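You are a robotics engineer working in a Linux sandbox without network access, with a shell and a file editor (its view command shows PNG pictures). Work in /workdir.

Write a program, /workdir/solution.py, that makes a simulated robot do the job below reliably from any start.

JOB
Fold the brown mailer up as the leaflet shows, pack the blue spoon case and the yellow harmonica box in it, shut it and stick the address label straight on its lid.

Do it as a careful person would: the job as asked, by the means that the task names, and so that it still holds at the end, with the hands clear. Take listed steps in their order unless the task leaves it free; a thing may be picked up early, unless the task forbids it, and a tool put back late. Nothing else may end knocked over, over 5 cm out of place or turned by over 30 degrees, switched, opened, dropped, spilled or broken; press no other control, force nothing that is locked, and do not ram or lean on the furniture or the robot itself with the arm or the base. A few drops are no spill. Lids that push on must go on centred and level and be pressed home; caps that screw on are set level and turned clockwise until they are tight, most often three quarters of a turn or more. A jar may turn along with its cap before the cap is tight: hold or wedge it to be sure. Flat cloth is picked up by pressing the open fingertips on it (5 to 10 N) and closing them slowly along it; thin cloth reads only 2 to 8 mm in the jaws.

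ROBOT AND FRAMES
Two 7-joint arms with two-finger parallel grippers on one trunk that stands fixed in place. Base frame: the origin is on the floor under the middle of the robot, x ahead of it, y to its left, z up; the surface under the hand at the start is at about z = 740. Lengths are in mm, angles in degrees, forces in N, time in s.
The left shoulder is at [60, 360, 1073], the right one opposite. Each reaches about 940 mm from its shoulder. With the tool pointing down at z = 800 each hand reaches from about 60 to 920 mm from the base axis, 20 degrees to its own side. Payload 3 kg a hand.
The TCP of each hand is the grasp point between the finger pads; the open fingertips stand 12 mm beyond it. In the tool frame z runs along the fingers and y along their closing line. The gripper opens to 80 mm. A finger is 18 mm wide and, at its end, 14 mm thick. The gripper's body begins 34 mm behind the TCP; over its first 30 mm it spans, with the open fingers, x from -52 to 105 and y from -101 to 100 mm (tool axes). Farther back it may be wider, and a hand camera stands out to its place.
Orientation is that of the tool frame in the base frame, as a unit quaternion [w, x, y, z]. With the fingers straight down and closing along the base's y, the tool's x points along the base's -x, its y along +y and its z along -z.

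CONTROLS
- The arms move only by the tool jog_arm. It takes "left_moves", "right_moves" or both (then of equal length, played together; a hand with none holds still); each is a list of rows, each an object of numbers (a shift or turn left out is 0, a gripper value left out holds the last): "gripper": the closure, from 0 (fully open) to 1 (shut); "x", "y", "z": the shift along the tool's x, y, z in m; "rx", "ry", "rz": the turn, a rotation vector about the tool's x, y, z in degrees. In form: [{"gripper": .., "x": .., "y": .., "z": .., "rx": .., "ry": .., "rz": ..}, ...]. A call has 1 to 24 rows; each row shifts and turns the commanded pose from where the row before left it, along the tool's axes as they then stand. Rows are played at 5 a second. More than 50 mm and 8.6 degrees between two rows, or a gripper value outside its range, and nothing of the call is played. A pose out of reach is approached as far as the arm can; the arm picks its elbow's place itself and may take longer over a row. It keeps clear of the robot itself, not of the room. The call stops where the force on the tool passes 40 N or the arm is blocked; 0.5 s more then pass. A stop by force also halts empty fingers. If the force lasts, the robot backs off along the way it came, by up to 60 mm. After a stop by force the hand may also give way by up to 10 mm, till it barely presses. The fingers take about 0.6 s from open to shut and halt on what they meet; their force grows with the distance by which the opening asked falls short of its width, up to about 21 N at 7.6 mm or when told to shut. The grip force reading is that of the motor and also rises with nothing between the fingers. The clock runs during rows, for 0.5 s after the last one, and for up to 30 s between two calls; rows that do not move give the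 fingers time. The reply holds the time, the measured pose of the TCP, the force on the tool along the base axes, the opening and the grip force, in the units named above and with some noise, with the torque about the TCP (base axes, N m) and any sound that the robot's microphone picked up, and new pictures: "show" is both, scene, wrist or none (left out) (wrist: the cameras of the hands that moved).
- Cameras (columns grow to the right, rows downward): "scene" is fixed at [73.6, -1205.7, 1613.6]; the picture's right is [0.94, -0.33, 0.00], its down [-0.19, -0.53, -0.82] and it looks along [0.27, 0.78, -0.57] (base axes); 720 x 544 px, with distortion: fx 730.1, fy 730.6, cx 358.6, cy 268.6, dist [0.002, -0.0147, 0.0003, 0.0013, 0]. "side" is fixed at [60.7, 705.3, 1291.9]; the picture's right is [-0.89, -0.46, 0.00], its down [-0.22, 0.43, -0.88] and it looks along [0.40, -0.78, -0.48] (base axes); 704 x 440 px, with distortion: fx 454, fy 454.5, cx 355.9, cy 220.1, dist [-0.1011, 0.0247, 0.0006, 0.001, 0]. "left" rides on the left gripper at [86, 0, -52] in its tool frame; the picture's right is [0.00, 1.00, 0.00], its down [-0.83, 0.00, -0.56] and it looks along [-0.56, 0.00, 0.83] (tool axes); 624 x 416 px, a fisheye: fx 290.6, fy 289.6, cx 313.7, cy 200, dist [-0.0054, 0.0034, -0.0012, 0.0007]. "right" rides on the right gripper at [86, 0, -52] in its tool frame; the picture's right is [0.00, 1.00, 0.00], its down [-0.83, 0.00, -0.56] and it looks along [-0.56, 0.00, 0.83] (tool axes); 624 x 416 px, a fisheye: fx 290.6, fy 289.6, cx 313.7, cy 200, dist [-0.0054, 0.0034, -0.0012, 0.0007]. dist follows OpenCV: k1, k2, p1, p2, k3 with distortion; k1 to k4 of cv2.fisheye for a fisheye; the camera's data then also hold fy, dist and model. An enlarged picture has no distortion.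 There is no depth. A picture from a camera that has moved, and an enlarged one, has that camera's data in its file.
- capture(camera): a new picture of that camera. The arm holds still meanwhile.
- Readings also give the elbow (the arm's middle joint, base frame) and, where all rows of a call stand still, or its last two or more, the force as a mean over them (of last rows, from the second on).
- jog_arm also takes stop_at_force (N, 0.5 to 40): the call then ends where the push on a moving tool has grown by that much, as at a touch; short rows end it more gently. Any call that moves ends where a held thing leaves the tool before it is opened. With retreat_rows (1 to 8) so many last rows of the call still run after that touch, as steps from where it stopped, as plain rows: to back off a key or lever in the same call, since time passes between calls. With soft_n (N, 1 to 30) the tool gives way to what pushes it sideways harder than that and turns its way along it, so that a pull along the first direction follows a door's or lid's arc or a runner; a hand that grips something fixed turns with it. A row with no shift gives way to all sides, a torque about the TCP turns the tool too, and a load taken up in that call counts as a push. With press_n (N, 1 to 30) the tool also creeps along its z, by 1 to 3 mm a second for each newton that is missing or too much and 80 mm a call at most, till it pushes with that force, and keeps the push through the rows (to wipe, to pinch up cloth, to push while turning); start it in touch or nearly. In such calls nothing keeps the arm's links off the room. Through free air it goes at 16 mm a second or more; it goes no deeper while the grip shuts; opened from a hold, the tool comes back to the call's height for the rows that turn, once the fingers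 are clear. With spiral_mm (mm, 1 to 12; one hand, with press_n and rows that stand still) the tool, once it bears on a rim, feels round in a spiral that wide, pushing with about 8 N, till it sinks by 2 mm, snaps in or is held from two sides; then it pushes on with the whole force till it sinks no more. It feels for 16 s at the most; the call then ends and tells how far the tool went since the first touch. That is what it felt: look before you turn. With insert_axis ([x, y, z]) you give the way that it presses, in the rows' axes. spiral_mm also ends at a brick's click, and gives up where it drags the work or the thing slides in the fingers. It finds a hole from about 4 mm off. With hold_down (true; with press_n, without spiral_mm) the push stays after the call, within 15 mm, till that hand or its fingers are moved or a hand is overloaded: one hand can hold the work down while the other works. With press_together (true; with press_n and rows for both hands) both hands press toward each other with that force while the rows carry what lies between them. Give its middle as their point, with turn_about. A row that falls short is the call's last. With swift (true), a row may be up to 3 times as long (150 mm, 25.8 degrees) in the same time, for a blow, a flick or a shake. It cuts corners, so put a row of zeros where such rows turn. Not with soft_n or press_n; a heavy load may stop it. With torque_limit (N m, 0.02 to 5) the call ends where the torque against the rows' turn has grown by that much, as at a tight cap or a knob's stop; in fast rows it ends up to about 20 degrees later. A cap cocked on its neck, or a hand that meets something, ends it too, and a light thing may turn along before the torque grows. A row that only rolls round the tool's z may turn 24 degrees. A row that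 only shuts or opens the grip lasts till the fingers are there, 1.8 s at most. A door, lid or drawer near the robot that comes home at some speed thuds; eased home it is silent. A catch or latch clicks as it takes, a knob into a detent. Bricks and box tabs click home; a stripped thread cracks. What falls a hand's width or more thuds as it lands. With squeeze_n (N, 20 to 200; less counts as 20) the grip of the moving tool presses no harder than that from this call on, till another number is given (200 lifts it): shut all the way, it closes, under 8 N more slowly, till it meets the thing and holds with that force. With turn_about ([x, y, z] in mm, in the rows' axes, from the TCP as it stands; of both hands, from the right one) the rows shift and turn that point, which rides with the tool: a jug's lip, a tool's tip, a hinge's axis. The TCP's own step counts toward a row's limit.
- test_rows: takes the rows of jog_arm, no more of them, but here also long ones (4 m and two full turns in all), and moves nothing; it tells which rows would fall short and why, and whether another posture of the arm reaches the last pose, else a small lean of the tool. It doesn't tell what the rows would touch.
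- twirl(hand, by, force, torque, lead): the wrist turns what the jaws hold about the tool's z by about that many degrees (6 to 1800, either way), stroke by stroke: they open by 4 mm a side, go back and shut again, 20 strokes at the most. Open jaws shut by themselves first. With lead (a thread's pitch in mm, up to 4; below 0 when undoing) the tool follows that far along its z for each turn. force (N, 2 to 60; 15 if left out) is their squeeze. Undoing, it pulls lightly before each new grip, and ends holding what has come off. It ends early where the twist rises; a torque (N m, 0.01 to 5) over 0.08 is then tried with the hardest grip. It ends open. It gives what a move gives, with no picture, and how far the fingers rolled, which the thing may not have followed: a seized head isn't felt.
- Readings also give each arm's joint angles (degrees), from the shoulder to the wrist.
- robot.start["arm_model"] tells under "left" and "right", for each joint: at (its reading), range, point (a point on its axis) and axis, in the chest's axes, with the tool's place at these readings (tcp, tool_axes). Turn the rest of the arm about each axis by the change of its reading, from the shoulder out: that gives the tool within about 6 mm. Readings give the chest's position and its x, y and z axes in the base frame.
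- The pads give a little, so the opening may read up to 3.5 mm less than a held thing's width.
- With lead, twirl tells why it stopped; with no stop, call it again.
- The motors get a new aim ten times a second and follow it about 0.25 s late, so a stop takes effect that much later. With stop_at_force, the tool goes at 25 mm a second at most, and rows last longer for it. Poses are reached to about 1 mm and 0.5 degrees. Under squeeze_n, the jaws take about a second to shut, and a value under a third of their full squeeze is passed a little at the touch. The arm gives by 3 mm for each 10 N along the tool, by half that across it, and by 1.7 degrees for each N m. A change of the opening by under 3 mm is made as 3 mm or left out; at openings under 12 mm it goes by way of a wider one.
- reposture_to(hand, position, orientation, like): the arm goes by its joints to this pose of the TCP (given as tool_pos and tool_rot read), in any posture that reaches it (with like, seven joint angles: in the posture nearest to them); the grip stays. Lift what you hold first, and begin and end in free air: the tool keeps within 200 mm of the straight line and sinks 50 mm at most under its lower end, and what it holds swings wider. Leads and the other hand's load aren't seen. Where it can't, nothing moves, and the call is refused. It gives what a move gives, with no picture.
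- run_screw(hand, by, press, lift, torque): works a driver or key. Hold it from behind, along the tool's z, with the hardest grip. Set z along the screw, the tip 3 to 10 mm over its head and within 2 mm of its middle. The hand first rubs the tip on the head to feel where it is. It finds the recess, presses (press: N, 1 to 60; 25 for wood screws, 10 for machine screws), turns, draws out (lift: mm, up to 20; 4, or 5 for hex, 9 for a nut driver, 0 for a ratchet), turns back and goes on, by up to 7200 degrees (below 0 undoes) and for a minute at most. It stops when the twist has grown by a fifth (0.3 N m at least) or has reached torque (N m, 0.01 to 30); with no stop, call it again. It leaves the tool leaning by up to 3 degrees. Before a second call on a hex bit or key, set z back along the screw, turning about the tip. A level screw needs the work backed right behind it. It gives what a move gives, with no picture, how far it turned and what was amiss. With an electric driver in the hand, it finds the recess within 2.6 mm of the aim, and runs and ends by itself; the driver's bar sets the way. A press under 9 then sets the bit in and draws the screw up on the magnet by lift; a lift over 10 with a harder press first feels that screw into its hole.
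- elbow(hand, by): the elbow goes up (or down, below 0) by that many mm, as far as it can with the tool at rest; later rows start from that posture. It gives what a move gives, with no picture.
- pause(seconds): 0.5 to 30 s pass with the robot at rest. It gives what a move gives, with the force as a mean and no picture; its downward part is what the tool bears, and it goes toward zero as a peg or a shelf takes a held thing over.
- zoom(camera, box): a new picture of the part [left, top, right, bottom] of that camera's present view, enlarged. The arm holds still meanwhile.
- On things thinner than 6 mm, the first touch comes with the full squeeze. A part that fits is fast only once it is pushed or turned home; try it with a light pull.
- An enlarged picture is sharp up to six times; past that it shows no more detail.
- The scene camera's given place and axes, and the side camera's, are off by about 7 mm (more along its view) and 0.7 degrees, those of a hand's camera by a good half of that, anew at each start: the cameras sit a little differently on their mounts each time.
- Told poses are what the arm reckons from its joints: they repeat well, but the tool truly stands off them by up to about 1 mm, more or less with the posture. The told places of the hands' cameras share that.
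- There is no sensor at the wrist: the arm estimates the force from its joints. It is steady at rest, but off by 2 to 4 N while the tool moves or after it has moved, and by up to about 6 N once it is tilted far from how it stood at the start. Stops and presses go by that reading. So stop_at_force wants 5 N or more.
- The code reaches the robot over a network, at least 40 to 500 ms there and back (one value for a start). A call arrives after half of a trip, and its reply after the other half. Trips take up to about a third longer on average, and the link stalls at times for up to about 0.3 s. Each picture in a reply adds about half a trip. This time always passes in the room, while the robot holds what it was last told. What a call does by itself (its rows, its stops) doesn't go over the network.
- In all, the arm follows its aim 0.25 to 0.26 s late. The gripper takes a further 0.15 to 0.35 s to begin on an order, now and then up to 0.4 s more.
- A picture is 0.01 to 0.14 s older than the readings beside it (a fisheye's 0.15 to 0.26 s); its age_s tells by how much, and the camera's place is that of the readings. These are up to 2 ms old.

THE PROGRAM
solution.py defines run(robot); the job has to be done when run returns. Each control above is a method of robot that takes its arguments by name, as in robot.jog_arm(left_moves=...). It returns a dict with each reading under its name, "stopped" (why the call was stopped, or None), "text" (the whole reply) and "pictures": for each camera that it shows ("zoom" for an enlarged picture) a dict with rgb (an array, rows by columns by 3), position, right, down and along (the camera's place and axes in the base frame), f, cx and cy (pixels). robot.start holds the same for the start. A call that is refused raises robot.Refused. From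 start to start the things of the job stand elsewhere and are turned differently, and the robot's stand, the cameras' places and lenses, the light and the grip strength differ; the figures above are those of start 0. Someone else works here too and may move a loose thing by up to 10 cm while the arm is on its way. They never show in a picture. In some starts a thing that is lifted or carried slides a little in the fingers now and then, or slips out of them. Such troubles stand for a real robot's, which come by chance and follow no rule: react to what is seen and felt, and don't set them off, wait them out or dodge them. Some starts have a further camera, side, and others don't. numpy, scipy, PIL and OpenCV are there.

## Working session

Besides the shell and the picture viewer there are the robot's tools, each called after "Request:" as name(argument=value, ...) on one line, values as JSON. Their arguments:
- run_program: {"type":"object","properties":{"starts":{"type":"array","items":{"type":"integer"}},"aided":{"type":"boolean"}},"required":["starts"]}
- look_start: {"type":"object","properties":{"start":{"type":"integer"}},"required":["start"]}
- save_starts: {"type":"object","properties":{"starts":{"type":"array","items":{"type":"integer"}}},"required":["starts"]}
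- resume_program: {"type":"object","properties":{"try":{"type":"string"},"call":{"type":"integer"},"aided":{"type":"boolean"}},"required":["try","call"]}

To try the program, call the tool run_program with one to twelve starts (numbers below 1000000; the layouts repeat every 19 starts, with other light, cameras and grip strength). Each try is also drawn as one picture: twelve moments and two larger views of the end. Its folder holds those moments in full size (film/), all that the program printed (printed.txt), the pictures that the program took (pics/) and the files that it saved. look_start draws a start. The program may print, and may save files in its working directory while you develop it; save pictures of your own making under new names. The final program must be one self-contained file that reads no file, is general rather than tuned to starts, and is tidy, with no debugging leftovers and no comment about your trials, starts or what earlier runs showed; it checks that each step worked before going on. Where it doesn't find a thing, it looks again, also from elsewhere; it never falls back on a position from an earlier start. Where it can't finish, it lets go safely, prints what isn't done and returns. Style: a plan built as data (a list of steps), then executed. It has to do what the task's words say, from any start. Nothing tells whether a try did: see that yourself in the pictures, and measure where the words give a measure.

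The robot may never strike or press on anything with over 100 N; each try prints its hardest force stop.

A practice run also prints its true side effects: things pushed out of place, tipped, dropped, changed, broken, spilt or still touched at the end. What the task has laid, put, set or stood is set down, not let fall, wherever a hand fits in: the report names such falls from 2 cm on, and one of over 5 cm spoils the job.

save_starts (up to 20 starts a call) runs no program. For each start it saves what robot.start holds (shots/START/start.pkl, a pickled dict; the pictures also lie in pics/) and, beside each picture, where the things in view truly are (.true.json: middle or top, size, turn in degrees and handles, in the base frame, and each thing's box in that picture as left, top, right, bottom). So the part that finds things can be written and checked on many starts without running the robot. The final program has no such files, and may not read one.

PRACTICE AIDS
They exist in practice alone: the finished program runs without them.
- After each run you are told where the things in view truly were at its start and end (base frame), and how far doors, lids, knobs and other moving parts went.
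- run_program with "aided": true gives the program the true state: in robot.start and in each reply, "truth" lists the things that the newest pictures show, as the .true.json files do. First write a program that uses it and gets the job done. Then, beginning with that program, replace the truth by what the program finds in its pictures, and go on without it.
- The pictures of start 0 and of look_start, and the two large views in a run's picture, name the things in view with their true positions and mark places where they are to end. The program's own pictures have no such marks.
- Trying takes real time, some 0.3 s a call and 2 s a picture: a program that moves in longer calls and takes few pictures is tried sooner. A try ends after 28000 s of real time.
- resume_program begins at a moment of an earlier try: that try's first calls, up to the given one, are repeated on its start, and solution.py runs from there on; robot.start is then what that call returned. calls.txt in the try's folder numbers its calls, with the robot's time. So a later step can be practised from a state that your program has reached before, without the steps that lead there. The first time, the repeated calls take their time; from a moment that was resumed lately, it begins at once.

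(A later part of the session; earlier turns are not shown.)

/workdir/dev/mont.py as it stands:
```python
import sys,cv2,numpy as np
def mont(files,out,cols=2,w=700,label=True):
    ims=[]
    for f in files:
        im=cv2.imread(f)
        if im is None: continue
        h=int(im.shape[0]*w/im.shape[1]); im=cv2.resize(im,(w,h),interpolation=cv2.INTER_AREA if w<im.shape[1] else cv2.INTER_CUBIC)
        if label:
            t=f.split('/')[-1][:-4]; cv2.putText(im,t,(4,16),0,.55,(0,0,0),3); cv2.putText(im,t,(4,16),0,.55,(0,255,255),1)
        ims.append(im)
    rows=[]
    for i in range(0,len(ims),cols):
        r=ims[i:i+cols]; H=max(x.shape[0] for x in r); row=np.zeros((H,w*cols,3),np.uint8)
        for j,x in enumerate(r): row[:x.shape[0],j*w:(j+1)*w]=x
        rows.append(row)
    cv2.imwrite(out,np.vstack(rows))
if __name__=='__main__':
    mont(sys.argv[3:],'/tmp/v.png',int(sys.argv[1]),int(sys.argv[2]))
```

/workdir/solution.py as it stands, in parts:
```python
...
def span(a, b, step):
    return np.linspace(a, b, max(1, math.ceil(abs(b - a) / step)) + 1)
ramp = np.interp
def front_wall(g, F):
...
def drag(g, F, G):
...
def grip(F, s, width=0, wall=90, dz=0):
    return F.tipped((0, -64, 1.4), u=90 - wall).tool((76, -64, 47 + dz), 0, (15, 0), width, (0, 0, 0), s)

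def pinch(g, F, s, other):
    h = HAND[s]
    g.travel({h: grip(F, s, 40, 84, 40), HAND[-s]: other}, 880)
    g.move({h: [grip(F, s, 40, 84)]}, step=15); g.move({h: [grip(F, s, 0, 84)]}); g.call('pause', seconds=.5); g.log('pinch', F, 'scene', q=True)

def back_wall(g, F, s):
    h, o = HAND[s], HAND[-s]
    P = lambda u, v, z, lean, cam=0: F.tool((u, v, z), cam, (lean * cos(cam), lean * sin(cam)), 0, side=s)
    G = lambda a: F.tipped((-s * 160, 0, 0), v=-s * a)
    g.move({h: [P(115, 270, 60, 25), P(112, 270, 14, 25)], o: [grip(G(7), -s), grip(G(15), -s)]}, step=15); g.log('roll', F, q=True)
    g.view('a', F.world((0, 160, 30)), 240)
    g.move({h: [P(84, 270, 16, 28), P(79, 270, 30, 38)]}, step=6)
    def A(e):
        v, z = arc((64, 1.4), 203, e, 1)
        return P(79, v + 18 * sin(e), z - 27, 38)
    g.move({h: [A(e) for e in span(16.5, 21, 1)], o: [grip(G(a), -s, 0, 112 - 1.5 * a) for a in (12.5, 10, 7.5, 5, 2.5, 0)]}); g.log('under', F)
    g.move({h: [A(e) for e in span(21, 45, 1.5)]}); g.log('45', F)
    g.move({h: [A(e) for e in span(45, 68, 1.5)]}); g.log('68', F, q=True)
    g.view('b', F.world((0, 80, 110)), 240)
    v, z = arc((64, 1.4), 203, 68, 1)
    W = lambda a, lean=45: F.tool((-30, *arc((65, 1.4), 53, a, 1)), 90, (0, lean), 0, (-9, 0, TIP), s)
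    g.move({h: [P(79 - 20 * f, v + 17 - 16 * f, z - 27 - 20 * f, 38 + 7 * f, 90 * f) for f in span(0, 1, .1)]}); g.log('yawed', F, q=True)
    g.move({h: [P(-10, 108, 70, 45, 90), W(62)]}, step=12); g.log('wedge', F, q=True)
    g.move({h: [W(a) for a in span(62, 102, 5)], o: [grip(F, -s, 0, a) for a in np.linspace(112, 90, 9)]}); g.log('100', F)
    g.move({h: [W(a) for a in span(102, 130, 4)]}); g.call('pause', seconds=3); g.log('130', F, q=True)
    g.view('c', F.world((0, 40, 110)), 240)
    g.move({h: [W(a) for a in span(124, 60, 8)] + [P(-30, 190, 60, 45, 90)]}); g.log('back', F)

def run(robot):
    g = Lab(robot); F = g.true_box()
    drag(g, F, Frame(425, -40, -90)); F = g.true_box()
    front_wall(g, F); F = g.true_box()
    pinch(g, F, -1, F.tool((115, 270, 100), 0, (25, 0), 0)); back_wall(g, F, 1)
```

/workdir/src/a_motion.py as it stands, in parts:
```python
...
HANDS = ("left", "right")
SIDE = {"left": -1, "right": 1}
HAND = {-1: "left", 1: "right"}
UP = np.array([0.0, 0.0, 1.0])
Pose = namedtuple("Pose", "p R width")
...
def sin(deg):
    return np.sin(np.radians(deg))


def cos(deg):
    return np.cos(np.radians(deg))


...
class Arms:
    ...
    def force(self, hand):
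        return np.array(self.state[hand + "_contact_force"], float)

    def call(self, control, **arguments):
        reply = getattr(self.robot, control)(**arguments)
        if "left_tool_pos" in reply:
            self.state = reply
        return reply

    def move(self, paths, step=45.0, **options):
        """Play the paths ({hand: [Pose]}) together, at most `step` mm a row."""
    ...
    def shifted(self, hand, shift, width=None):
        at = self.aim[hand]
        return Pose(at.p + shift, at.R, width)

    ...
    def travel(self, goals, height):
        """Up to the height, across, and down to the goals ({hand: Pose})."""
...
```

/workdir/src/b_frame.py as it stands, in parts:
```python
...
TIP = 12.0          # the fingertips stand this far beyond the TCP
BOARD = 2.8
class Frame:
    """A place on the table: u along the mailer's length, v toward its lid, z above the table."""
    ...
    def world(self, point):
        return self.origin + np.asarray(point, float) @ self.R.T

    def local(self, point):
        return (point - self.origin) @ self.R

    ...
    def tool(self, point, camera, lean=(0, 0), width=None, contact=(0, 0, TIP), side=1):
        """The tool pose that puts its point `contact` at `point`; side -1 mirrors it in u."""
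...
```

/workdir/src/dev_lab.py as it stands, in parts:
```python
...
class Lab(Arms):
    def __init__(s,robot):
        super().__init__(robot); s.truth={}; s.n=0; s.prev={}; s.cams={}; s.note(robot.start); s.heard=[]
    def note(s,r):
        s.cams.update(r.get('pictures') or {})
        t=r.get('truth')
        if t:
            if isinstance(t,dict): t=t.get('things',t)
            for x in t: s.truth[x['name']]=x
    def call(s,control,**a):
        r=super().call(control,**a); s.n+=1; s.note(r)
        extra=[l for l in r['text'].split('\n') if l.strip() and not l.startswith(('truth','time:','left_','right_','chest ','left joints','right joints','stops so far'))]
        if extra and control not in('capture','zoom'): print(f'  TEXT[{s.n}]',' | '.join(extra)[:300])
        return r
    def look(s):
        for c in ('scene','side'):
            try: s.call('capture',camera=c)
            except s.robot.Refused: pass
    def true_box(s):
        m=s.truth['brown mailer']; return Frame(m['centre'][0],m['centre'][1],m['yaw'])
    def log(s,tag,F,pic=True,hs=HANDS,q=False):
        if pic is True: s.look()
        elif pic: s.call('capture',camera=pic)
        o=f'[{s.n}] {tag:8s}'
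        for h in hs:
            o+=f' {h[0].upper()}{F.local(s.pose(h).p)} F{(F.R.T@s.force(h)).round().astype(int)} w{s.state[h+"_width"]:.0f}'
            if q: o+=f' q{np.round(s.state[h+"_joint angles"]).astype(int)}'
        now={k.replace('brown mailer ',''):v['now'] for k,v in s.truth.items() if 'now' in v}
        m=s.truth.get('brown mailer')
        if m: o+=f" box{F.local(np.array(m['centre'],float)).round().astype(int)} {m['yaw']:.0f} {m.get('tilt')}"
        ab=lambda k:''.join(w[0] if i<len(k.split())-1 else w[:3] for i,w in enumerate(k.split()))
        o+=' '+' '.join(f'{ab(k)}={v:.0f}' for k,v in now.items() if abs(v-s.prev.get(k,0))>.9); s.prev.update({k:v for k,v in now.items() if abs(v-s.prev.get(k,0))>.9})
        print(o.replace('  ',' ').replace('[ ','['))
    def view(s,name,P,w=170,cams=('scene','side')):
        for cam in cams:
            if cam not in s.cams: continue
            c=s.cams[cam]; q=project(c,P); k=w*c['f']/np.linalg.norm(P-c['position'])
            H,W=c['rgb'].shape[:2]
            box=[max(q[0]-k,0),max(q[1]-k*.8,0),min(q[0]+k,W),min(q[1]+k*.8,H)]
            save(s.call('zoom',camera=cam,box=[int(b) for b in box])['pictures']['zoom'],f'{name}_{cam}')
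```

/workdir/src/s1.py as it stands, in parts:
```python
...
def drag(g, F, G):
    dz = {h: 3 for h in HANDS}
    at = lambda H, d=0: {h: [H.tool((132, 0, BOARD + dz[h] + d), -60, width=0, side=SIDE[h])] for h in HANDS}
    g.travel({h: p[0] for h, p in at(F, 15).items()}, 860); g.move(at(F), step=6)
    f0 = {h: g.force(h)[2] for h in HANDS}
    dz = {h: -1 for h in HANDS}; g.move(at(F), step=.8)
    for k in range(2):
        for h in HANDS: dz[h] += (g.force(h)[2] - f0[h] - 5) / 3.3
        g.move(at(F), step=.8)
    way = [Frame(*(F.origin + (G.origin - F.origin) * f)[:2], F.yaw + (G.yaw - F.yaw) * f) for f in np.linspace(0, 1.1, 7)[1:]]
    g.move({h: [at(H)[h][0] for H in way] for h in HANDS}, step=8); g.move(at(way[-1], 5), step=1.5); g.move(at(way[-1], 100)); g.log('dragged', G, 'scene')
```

```bash
cd /workdir/runs/040_start10 && python3 ../../dev/mont.py 3 520 a_scene.png b_scene.png c_scene.png a_side.png b_side.png c_side.png
```

```text
(no output)
```

View /tmp/v.png

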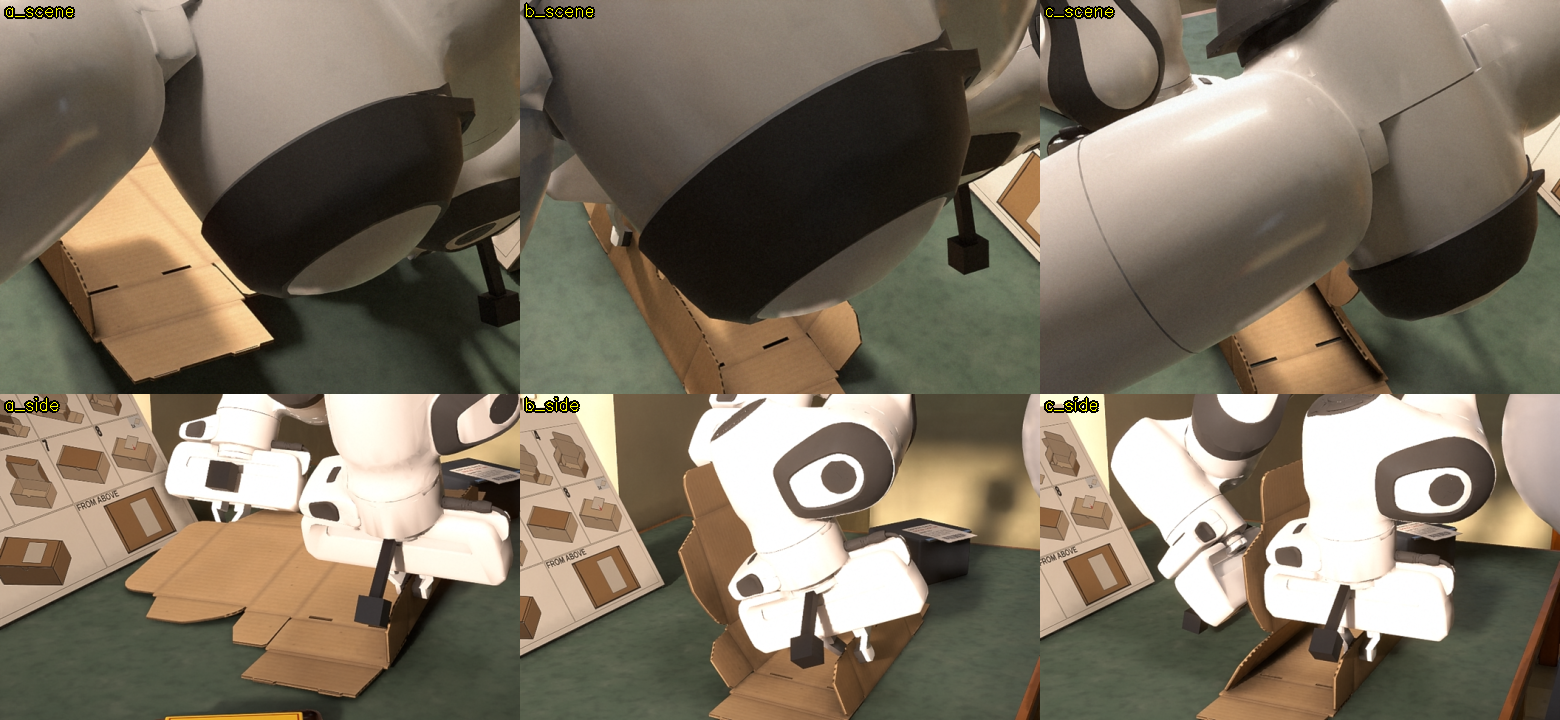

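```bash
cd /workdir && python3 - <<'E'
s=open('src/dev_lab.py').read()
s=s.replace("s.note(robot.start); s.heard=[]","""s.note(robot.start); s.heard=[]; s.book={}
        if RESUME:
            s.n=RESUME['n']; s.truth={**RESUME['truth'],**s.truth}; s.prev=RESUME['prev']; s.F=Frame(*RESUME['F']) if RESUME['F'] else None
            s.aim={h:Pose(np.array(a[0]),np.array(a[1]),None) for h,a in RESUME['aim'].items()}""")
s=s.replace("s.n+=1; s.note(r)","s.n+=1; s.note(r); s.keep()")
s=s.replace("    def look(s):","""    F=None
    def keep(s):
        with open('book.jsonl','a') as f:
            f.write(json.dumps({'n':s.n,'truth':s.truth,'prev':s.prev,'F':[*s.F.origin[:2],s.F.yaw] if s.F else None,'aim':{h:[a.p.tolist(),a.R.tolist()] for h,a in s.aim.items()}})+'\\n')
    def look(s):""")
s=s.replace("        if pic is True: s.look()","        s.F=F\n        if pic is True: s.look()")
open('src/dev_lab.py','w').write(s)
E
cat > b.sh <<'E'
#!/bin/bash
# b.sh [-r RUN CALL] parts...
cd /workdir; R="RESUME = None"
if [ "$1" = -r ]; then R=$(python3 - $2 $3 <<'P'
import sys,json,glob
for l in open(glob.glob(f'runs/{int(sys.argv[1]):03d}_*/book.jsonl')[0]):
    j=json.loads(l)
    if j['n']==int(sys.argv[2]): print('RESUME =',repr(j))
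P
); shift 3; fi
(cat src/a_motion.py src/b_frame.py; echo "$R"; cat src/dev_lab.py $(for f in "$@"; do echo src/$f.py; done)) > solution.py
E
python3 - <<'E'
s=open('/workdir/src/t5.py').read()
s=s[:s.index('def run(')]
s=s.replace("""    g.view('a', F.world((0, 160, 30)), 240)\n""","").replace("""    g.view('b', F.world((0, 80, 110)), 240)\n""","")
a=s.index("    g.move({h: [W(a) for a in span(62, 102, 5)]")
s=s[:a]+"""    g.move({h: [W(a) for a in span(62, 112, 5)], o: [grip(F, -s, 0, a) for a in np.linspace(112, 76, 11)]}); g.log('112', F)
    g.move({h: [W(a) for a in span(112, 148, 4)]}); g.call('pause', seconds=3); g.log('148', F, q=True)
    g.view('c', F.world((0, 40, 110)), 240, ('side',))
    g.move({h: [W(a) for a in span(140, 68, 8)], o: [grip(F, -s, 0, a) for a in np.linspace(76, 86, 10)]}); g.log('back', F)
    g.move({h: [P(-10, 130, 35, 45, 90), P(190, 130, 45, 45, 90)]}); g.log('out', F)

def carry(g, F, G, s):
    h = HAND[s]
    way = [Frame(*(F.origin + (G.origin - F.origin) * f)[:2], F.yaw + (G.yaw - F.yaw) * f) for f in np.linspace(0, 1, 5)]
    g.move({h: [grip(H, s, 0, 88, 1.5) for H in way] + [grip(G, s, 0, 88)]}, step=15); g.log('carried', G, q=True)

def ears(g, F, s):
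    h = HAND[s]
    def E(a, e, z=38):
        w = ramp(a, [60, 110], [50, 20]) if e > 0 else 20
        lean = ramp(a, [40, 110], [30, 8]) if e > 0 else 8
        n = np.array([sin(a), cos(a)])
        off = 2 + 9 * abs(n[0]) + 9 * abs(n[1])
        u, v = 100 + 44 * cos(a) + off * n[0], 64 - 44 * sin(a) + off * n[1]
        if e > 0: v += 8 * ramp(a, [0, 90], [1, .5])
        return F.tool((u, e * v, z), 0, (lean, 0), w, (0, -e * (w / 2 + 7), TIP), s)
    for e in (1, -1):
        g.travel({h: E(-25, e, 100)._replace(p=E(-25, e, 100).p + F.R @ (s * 50, 0, 0))}, 850)
        g.move({h: [E(-25, e)._replace(p=E(-25, e).p + F.R @ (s * 40, 0, 0)), E(-25, e)]}, step=25); g.log('at', F, q=True)
        g.move({h: [E(a, e) for a in span(-25, 90, 10)]}); g.log('90', F)
        g.move({h: [E(a, e) for a in span(90, 160, 10)]}); g.call('pause', seconds=3); g.log('ear', F, q=True)
        g.view(f'e{s}{e}', F.world((s * 80, 0, 60)), 200)
        g.move({h: [E(a, e) for a in span(150, 70, 10)] + [E(70, e, 100)]}); g.log('free', F)

"""
open('/workdir/src/s2.py','w').write(s)
E
cat > src/t5.py <<'E'
def run(robot):
    g = Lab(robot); F = g.true_box()
    drag(g, F, Frame(425, -40, -90)); F = g.true_box()
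    front_wall(g, F); F = g.true_box()
    pinch(g, F, -1, F.tool((115, 270, 100), 0, (25, 0), 0)); back_wall(g, F, 1)
    G = Frame(520, 0, -90); g.travel({'right': F.tool((200, 60, 100), 0, (20, 0), 0)}, 840); carry(g, F, G, -1); ears(g, G, 1)
E
./b.sh s1 s2 t5 && python3 dev/dry.py 10 2>&1 | grep -v '^\[' | head -20
```

```text
  DRY gap 28 (np.float64(16.45901108405421), 'hand', 'cam')
  DRY gap 29 (np.float64(18.934806450531653), 'hand', 'cam')
```

Request:
run_program(starts=[10], aided=true)

```text
start 10: the program crashed; ended at 12 s after 6 calls; force stops 1, the hardest at 40 N; side effects: sold box right side is still touched; sold box left side is still touched; picture: runs/041_start10/film.png
truly, at the start (base frame, mm): brown mailer middle [423.0, 22.0, 741.0], turned -108.0 degrees; blue spoon case middle [384.0, 392.0, 756.0], turned -146.0 degrees; brown mailer inside top [426.0, 20.0, 743.0], turned -108.0 degrees; yellow harmonica box middle [429.0, 317.0, 757.0], turned -153.0 degrees; address label middle [398.0, -409.0, 815.0], turned -118.0 degrees; sold tray middle [406.0, 354.0, 745.0], turned -149.0 degrees; mailer leaflet middle [856.0, -1.0, 873.0], turned -94.0 degrees; brown mailer tuck flap middle [683.0, -63.0, 741.0], turned to -0.0 degrees (shut 90.0, open 0.0); brown mailer right lid wing middle [566.0, -144.0, 741.0], turned to 0.0 degrees (shut 90.0, open 0.0); brown mailer left inner wall middle [484.0, 210.0, 741.0], turned to 0.0 degrees (shut 90.0, open 0.0); brown mailer lid middle [599.0, -35.0, 741.0], turned to 0.0 degrees (shut 90.0, open 0.0); brown mailer left wall top middle [474.0, 179.0, 741.0], turned to 0.0 degrees (shut 90.0, open 0.0); brown mailer left outer wall middle [463.0, 148.0, 741.0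], turned to 0.0 degrees (shut 90.0, open 0.0); brown mailer left front ear middle [374.0, 172.0, 741.0], turned to -0.0 degrees (shut 90.0, open 0.0); brown mailer right back ear middle [471.0, -129.0, 741.0], turned to 0.0 degrees (shut 90.0, open 0.0); brown mailer back wall middle [512.0, -7.0, 741.0], turned to -0.0 degrees (shut 90.0, open 0.0)
truly, at the end (base frame, mm): brown mailer middle [426.0, -19.0, 742.0], turned -97.0 degrees; blue spoon case middle [384.0, 392.0, 756.0], turned -146.0 degrees; brown mailer inside top [430.0, -19.0, 743.0], turned -97.0 degrees; yellow harmonica box middle [429.0, 317.0, 757.0], turned -153.0 degrees; address label middle [398.0, -409.0, 815.0], turned -118.0 degrees; brown mailer right outer wall middle [410.0, -151.0, 741.0], turned to -0.0 degrees (shut 90.0, open 0.0); brown mailer left outer wall middle [442.0, 113.0, 741.0], turned to -0.0 degrees (shut 90.0, open 0.0); brown mailer right wall top middle [406.0, -183.0, 742.0], turned to 0.6 degrees (shut 90.0, open 0.0); brown mailer left wall top middle [445.0, 146.0, 742.0], turned to 0.4 degrees (shut 90.0, open 0.0); brown mailer right inner wall middle [402.0, -215.0, 742.0], turned to -0.0 degrees (shut 90.0, open 0.0); brown mailer left inner wall middle [449.0, 178.0, 742.0], turned to -0.0 degrees (shut 90.0, open 0.0); brown mailer left front ear middle [349.0, 120.0, 742.0], turned to 0.0 degrees (shut 90.0, open 0.0); brown mailer right back ear middle [502.0, -157.0, 742.0], turned to 0.0 degrees (shut 90.0, open 0.0); brown mailer right front ear middle [319.0, -135.0, 742.0], turned to 0.0 degrees (shut 90.0, open 0.0); brown mailer left back ear middle [533.0, 98.0, 742.0], turned to 0.1 degrees (shut 90.0, open 0.0); brown mailer front wall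 middle [333.0, -7.0, 742.0], turned to 0.1 degrees (shut 90.0, open 0.0)
truly, parts that move: brown mailer tuck flap turns from 90 (shut) to 0 (open) degrees: -0 at the start, -0 to -0 on the way, -0 at the end; brown mailer right lid wing turns from 90 (shut) to 0 (open) degrees: 0 at the start, 0 to 0 on the way, 0 at the end; brown mailer left inner wall turns from 90 (shut) to 0 (open) degrees: 0 at the start, 0 to 0 on the way, -0 at the end; brown mailer lid turns from 90 (shut) to 0 (open) degrees: 0 at the start, 0 to 0 on the way, 0 at the end; brown mailer left wall top turns from 90 (shut) to 0 (open) degrees: 0 at the start, 0 to 0.4 on the way, 0.4 at the end; brown mailer left outer wall turns from 90 (shut) to 0 (open) degrees: 0 at the start, 0 to 0 on the way, -0 at the end; brown mailer left front ear turns from 90 (shut) to 0 (open) degrees: -0 at the start, -0 to -0 on the way, 0 at the end; brown mailer right back ear turns from 90 (shut) to 0 (open) degrees: 0 at the start, 0 to 0 on the way, 0 at the end
  TEXT[6] stopped in row 10 (right hand): the force on the tool passed its limit at 40 N (the readings are from after the stop); the commanded pose is now the measured one
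Traceback (most recent call last):
  File "solution.py", line 341, in run
    drag(g, F, Frame(425, -40, -90)); F = g.true_box()
    ~~~~^^^^^^^^^^^^^^^^^^^^^^^^^^^^
  File "solution.py", line 284, in drag
    g.move({h: [at(H)[h][0] for H in way] for h in HANDS}, step=8); g.move(at(way[-1], 5), step=1.5); g.move(at(way[-1], 100)); g.log('dragged', G, 'scene')
    ~~~~~~^^^^^^^^^^^^^^^^^^^^^^^^^^^^^^^^^^^^^^^^^^^^^^^^^^^^^^^^
  File "solution.py", line 92, in move
    raise Trouble(reply["stopped"] or "an arm fell short of its pose")
<run_path>.Trouble: stopped in row 10 (right hand): the force on the tool passed its limit at 40 N (the readings are from after the stop); the commanded pose is now the measured one
```

```bash
cd /workdir && cat > src/t6.py <<'E'
def run(robot):
    g = Lab(robot)
    for name, cam, lean, contact, u in [('edge', 0, (15, 0), (9, 0, TIP), 132), ('edge2', -60, (7.5, -13), (9, 0, TIP), 132), ('corner', 0, (12, 6), (9, -14, TIP), 132), ('flat', -60, (0, 0), (0, 0, TIP), 132)]:
        stops = 0; down = False
        for i in range(8):
            G = Frame(425, -40, -90) if i % 2 == 0 else Frame(425, 20, -108)
            at = lambda H, d=0: {h: [H.tool((u, 0, BOARD + dz[h] + d), cam, lean, 0, contact, SIDE[h])] for h in HANDS}
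            if not down:
                g.call('capture', camera='scene'); F = g.true_box()
                dz = {h: 3 for h in HANDS}
                g.travel({h: p[0] for h, p in at(F, 5).items()}, 770); g.move(at(F), step=3)
                f0 = {h: g.force(h)[2] for h in HANDS}
                dz = {h: -1 for h in HANDS}; g.move(at(F), step=.8)
                for k in range(2):
                    for h in HANDS: dz[h] += (g.force(h)[2] - f0[h] - 6) / 3.3
                    g.move(at(F), step=.8)
                down = True
            way = [Frame(*(F.origin + (G.origin - F.origin) * f)[:2], F.yaw + (G.yaw - F.yaw) * f) for f in np.linspace(0, 1, 7)[1:]]
            try:
                g.move({h: [at(H)[h][0] for H in way] for h in HANDS}, step=8); F = G
            except Trouble as e:
                stops += 1; down = False; g.move({h: [g.shifted(h, UP * 8)] for h in HANDS}, step=2)
        g.move({h: [g.shifted(h, UP * 8)] for h in HANDS}, step=2); g.call('capture', camera='scene')
        print(name, stops, np.round(list(dz.values()), 1), G.local(g.true_box().origin), g.true_box().yaw - G.yaw)
E
./b.sh s1 t6
```

```text
(no output)
```

Request:
run_program(starts=[10], aided=true)

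```text
start 10: the program ran to its end; ended at 162 s after 71 calls; force stops 1, the hardest at 40 N; side effects: none; picture: runs/042_start10/film.png
truly, at the start (base frame, mm): brown mailer middle [423.0, 22.0, 741.0], turned -108.0 degrees; blue spoon case middle [384.0, 392.0, 756.0], turned -146.0 degrees; brown mailer inside top [426.0, 20.0, 743.0], turned -108.0 degrees; yellow harmonica box middle [429.0, 317.0, 757.0], turned -153.0 degrees; address label middle [398.0, -409.0, 815.0], turned -118.0 degrees; sold tray middle [406.0, 354.0, 745.0], turned -149.0 degrees; mailer leaflet middle [856.0, -1.0, 873.0], turned -94.0 degrees; brown mailer tuck flap middle [683.0, -63.0, 741.0], turned to -0.0 degrees (shut 90.0, open 0.0); brown mailer right lid wing middle [566.0, -144.0, 741.0], turned to 0.0 degrees (shut 90.0, open 0.0); brown mailer left inner wall middle [484.0, 210.0, 741.0], turned to 0.0 degrees (shut 90.0, open 0.0); brown mailer lid middle [599.0, -35.0, 741.0], turned to 0.0 degrees (shut 90.0, open 0.0); brown mailer left wall top middle [474.0, 179.0, 741.0], turned to 0.0 degrees (shut 90.0, open 0.0); brown mailer left outer wall middle [463.0, 148.0, 741.0], turned to 0.0 degrees (shut 90.0, open 0.0); brown mailer left front ear middle [374.0, 172.0, 741.0], turned to -0.0 degrees (shut 90.0, open 0.0); brown mailer right back ear middle [471.0, -129.0, 741.0], turned to 0.0 degrees (shut 90.0, open 0.0); brown mailer back wall middle [512.0, -7.0, 741.0], turned to -0.0 degrees (shut 90.0, open 0.0)
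truly, at the end (base frame, mm): brown mailer middle [429.0, 19.0, 741.0], turned -108.0 degrees; blue spoon case middle [384.0, 392.0, 756.0], turned -146.0 degrees; brown mailer inside top [433.0, 18.0, 743.0], turned -108.0 degrees; yellow harmonica box middle [429.0, 317.0, 757.0], turned -153.0 degrees; address label middle [398.0, -409.0, 815.0], turned -118.0 degrees; brown mailer left outer wall middle [470.0, 146.0, 742.0], turned to 0.0 degrees (shut 90.0, open 0.0); brown mailer right outer wall middle [388.0, -107.0, 741.0], turned to -0.0 degrees (shut 90.0, open 0.0); brown mailer right wall top middle [378.0, -138.0, 742.0], turned to 0.6 degrees (shut 90.0, open 0.0); brown mailer left wall top middle [481.0, 177.0, 742.0], turned to 0.5 degrees (shut 90.0, open 0.0); brown mailer right inner wall middle [368.0, -169.0, 742.0], turned to -0.0 degrees (shut 90.0, open 0.0); brown mailer left inner wall middle [491.0, 208.0, 742.0], turned to -0.0 degrees (shut 90.0, open 0.0); brown mailer right front ear middle [302.0, -74.0, 742.0], turned to 0.0 degrees (shut 90.0, open 0.0); brown mailer left front ear middle [381.0, 170.0, 742.0], turned to 0.1 degrees (shut 90.0, open 0.0); brown mailer left back ear middle [557.0, 113.0, 742.0], turned to 0.1 degrees (shut 90.0, open 0.0); brown mailer right back ear middle [477.0, -131.0, 742.0], turned to 0.1 degrees (shut 90.0, open 0.0); brown mailer front wall middle [341.0, 48.0, 742.0], turned to 0.1 degrees (shut 90.0, open 0.0)
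truly, parts that move: brown mailer tuck flap turns from 90 (shut) to 0 (open) degrees: -0 at the start, -0 to -0 on the way, -0 at the end; brown mailer right lid wing turns from 90 (shut) to 0 (open) degrees: 0 at the start, 0 to 0 on the way, 0 at the end; brown mailer left inner wall turns from 90 (shut) to 0 (open) degrees: 0 at the start, 0 to 0 on the way, -0 at the end; brown mailer lid turns from 90 (shut) to 0 (open) degrees: 0 at the start, 0 to 0 on the way, 0 at the end; brown mailer left wall top turns from 90 (shut) to 0 (open) degrees: 0 at the start, 0 to 0.5 on the way, 0.5 at the end; brown mailer left outer wall turns from 90 (shut) to 0 (open) degrees: 0 at the start, 0 to 0 on the way, 0 at the end; brown mailer left front ear turns from 90 (shut) to 0 (open) degrees: -0 at the start, -0 to 0.1 on the way, 0.1 at the end; brown mailer right back ear turns from 90 (shut) to 0 (open) degrees: 0 at the start, 0 to 0.1 on the way, 0.1 at the end
edge 0 [-1.5 -1.8] [-7.1 18.7  0. ] -2.0
edge2 0 [-1.4 -0.7] [-8.4 19.4  0. ] -2.0
corner 0 [-3.1 -1.2] [-3.7 11.4  0. ] 0.0
  TEXT[59] stopped in row 3 (right hand): the force on the tool passed its limit at 40 N (the readings are from after the stop); the commanded pose is now the measured one
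flat 1 [-1.2 -1.6] [-0.3  4.1  0. ] 0.0
```

```bash
cd /workdir && sed -i 's/H.tool((132, 0, BOARD + dz\[h\] + d), -60, width=0, side=SIDE\[h\])/H.tool((128, 0, BOARD + dz[h] + d), -45, (9, -9), 0, (9, 0, TIP), SIDE[h])/' src/s1.py && grep -c "(9, -9)" src/s1.py && ./b.sh s1 s2 t5
```

```text
1
```

Request:
run_program(starts=[10], aided=true)

```text
start 10: the program crashed; ended at 159 s after 89 calls; force stops 1, the hardest at 40 N; side effects: sold box front is still touched; picture: runs/043_start10/film.png
truly, at the start (base frame, mm): brown mailer middle [423.0, 22.0, 741.0], turned -108.0 degrees; blue spoon case middle [384.0, 392.0, 756.0], turned -146.0 degrees; brown mailer inside top [426.0, 20.0, 743.0], turned -108.0 degrees; yellow harmonica box middle [429.0, 317.0, 757.0], turned -153.0 degrees; address label middle [398.0, -409.0, 815.0], turned -118.0 degrees; sold tray middle [406.0, 354.0, 745.0], turned -149.0 degrees; mailer leaflet middle [856.0, -1.0, 873.0], turned -94.0 degrees; brown mailer tuck flap middle [683.0, -63.0, 741.0], turned to -0.0 degrees (shut 90.0, open 0.0); brown mailer right lid wing middle [566.0, -144.0, 741.0], turned to 0.0 degrees (shut 90.0, open 0.0); brown mailer left inner wall middle [484.0, 210.0, 741.0], turned to 0.0 degrees (shut 90.0, open 0.0); brown mailer lid middle [599.0, -35.0, 741.0], turned to 0.0 degrees (shut 90.0, open 0.0); brown mailer left wall top middle [474.0, 179.0, 741.0], turned to 0.0 degrees (shut 90.0, open 0.0); brown mailer left outer wall middle [463.0, 148.0, 741.0], turned to 0.0 degrees (shut 90.0, open 0.0); brown mailer left front ear middle [374.0, 172.0, 741.0], turned to -0.0 degrees (shut 90.0, open 0.0); brown mailer right back ear middle [471.0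, -129.0, 741.0], turned to 0.0 degrees (shut 90.0, open 0.0); brown mailer back wall middle [512.0, -7.0, 741.0], turned to -0.0 degrees (shut 90.0, open 0.0)
truly, at the end (base frame, mm): brown mailer middle [523.0, 18.0, 742.0], turned -89.0 degrees; blue spoon case middle [384.0, 392.0, 756.0], turned -146.0 degrees; brown mailer inside top [527.0, 18.0, 743.0], turned -89.0 degrees; yellow harmonica box middle [429.0, 317.0, 757.0], turned -153.0 degrees; address label middle [398.0, -409.0, 815.0], turned -118.0 degrees; brown mailer right front ear middle [449.0, -109.0, 769.0], turned to -24.1 degrees (shut 90.0, open 0.0); brown mailer left front ear middle [455.0, 145.0, 770.0], turned to -0.8 degrees (shut 90.0, open 0.0); brown mailer front wall middle [458.0, 17.0, 771.0], turned to 87.6 degrees (shut 90.0, open 0.0); brown mailer right wall top middle [527.0, -148.0, 742.0], turned to 1.1 degrees (shut 90.0, open 0.0); brown mailer left outer wall middle [520.0, 151.0, 742.0], turned to 0.5 degrees (shut 90.0, open 0.0); brown mailer right inner wall middle [527.0, -180.0, 743.0], turned to 0.6 degrees (shut 90.0, open 0.0); brown mailer right outer wall middle [526.0, -115.0, 742.0], turned to 0.2 degrees (shut 90.0, open 0.0); brown mailer left wall top middle [520.0, 184.0, 742.0], turned to 1.1 degrees (shut 90.0, open 0.0); brown mailer left inner wall middle [519.0, 216.0, 744.0], turned to 1.2 degrees (shut 90.0, open 0.0); brown mailer right back ear middle [585.0, -103.0, 774.0], turned to 37.9 degrees (shut 90.0, open 0.0); brown mailer left back ear middle [596.0, 148.0, 767.0], turned to -1.1 degrees (shut 90.0, open 0.0)
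truly, parts that move: brown mailer tuck flap turns from 90 (shut) to 0 (open) degrees: -0 at the start, -0 to 4.5 on the way, 1.1 at the end; brown mailer right lid wing turns from 90 (shut) to 0 (open) degrees: 0 at the start, -6.8 to 109.4 on the way, 63.3 at the end; brown mailer left inner wall turns from 90 (shut) to 0 (open) degrees: 0 at the start, 0 to 4.6 on the way, 1.2 at the end; brown mailer lid turns from 90 (shut) to 0 (open) degrees: 0 at the start, -41.6 to 23.6 on the way, -18.9 at the end; brown mailer left wall top turns from 90 (shut) to 0 (open) degrees: 0 at the start, 0 to 5 on the way, 1.1 at the end; brown mailer left outer wall turns from 90 (shut) to 0 (open) degrees: 0 at the start, 0 to 2.2 on the way, 0.5 at the end; brown mailer left front ear turns from 90 (shut) to 0 (open) degrees: -0 at the start, -11.5 to -0 on the way, -0.8 at the end; brown mailer right back ear turns from 90 (shut) to 0 (open) degrees: 0 at the start, -3.5 to 74.1 on the way, 37.9 at the end
] F[2 3 3] w0 box[0 -3 1] -93 0 lid=9 bwal=107 fwal=77
[60] 148   L[-76.3 -77.8 46.5] F[-1 -4 0] w3 q[88  25 -29 142 118  9 -148] R[-30.8 39.4 40.2] F[9 6 24] w0 q[-21  81  68  95 -40  85 -117] box[0 -3 1] -93 0 lid=-41 rbear=-3 bwal=137 lbear=-3
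[64] back   L[-76.4 -68.1 47.6] F[-1 -2 3] w3 R[-30.5 99.9 53. ] F[4 1 1] w0 box[0 -1 2] -93 0 lid=-19 bwal=86 lbear=-1 fwal=86
[67] out   L[-76. -68.4 47.7] F[-2 -1 1] w3 R[189.3 138.  53.7] F[4 0 2] w0 box[1 -2 2] -93 0 rbear=-1
[71] carried L[-76. -66.8 47.9] F[1 -1 0] w3 q[72  27 -31 137  75  23 -116] R[240.2 -44.2 111.2] F[-1 2 1] w0 q[-76 43 73 149 -52 27 -46] box[1 -1 2] -90 0 rlwin=0 bwal=70 fwal=88
[75] at    L[-76. -66.7 47.9] F[0 0 0] w3 q[72  27 -31 137  75  23 -116] R[139.9 71.2 47.7] F[1 3 2] w50 q[-46 63 58 122 -50 26 -50] box[1 -1 2] -90 0 
[78] 90    L[-79.1 -66.6 48. ] F[-5 -3 0] w4 R[115.6  1.4 50.8] F[6 1 5] w32 box[-11  8  1] -83 0 rlwin=35 rbear=74 rwtop=1 fwal=89
[82] ear   L[-78.1 -66.4 48. ] F[-2 0 0] w5 q[71  27 -31 137  76  23 -116] R[65.6 23.9 49.9] F[6 2 2] w20 q[-23 48 50 121 -55 34 -25] box[-15 11  2] -79 0 rlwin=109 rbear=38 bwal=72
[87] free   L[-76.1 -66.8 47.9] F[2 1 0] w3 R[131.3  2.5 111.1] F[1 2 2] w44 box[0 -1 2] -90 0 rlwin=63 fwal=88
  TEXT[89] stopped in row 5 (right hand): the force on the tool passed its limit at 40 N (the readings are from after the stop); the commanded pose is now the measured one
Traceback (most recent call last):
  File "solution.py", line 344, in run
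    G = Frame(520, 0, -90); g.travel({'right': F.tool((200, 60, 100), 0, (20, 0), 0)}, 840); carry(g, F, G, -1); ears(g, G, 1)
                                                                                                                 ~~~~^^^^^^^^^
  File "solution.py", line 333, in ears
    g.move({h: [E(-25, e)._replace(p=E(-25, e).p + F.R @ (s * 40, 0, 0)), E(-25, e)]}, step=25); g.log('at', F, q=True)
    ~~~~~~^^^^^^^^^^^^^^^^^^^^^^^^^^^^^^^^^^^^^^^^^^^^^^^^^^^^^^^^^^^^^^^^^^^^^^^^^^^^^^^^^^^^^
  File "solution.py", line 92, in move
    raise Trouble(reply["stopped"] or "an arm fell short of its pose")
<run_path>.Trouble: stopped in row 5 (right hand): the force on the tool passed its limit at 40 N (the readings are from after the stop); the commanded pose is now the measured one
```

```bash
cd /workdir/runs/043_start10 && grep -n "\[5[0-9]\]" printed.txt; python3 ../../dev/mont.py 3 520 c_side.png e11_scene.png e11_side.png film/09*.png film/10*.png film/11*.png
```

```text
11:[50] yawed  L[-77.7 -48.5 44.4] F[0 -2 0] w3 q[74 28 -35 134 60 49 -99] R[59.4 151. 154.6] F[6 4 9] w0 q[-25  76  75  79 -36 106 -126] box[-2 0 1] -92 0 tfla=4 lid=17 bwal=54 fwal=112
12:[53] wedge  L[-76.7 -49.1 44.4] F[1 -3 0] w3 q[74 28 -34 134 60 50 -99] R[-29.2 108.  53.6] F[9 4 9] w0 q[-15  84  70  77 -40  95 -122] box[-1 -2 1] -92 0 tfla=1 lid=24 bwal=59 llwin=1
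13:[56] 112   L[-76.3 -77.3 46.6] F[-1 -3 0] w3 R[-30.8 62.1 53.9] F[2 3 3] w0 box[0 -3 1] -93 0 lid=9 bwal=107 fwal=77
```

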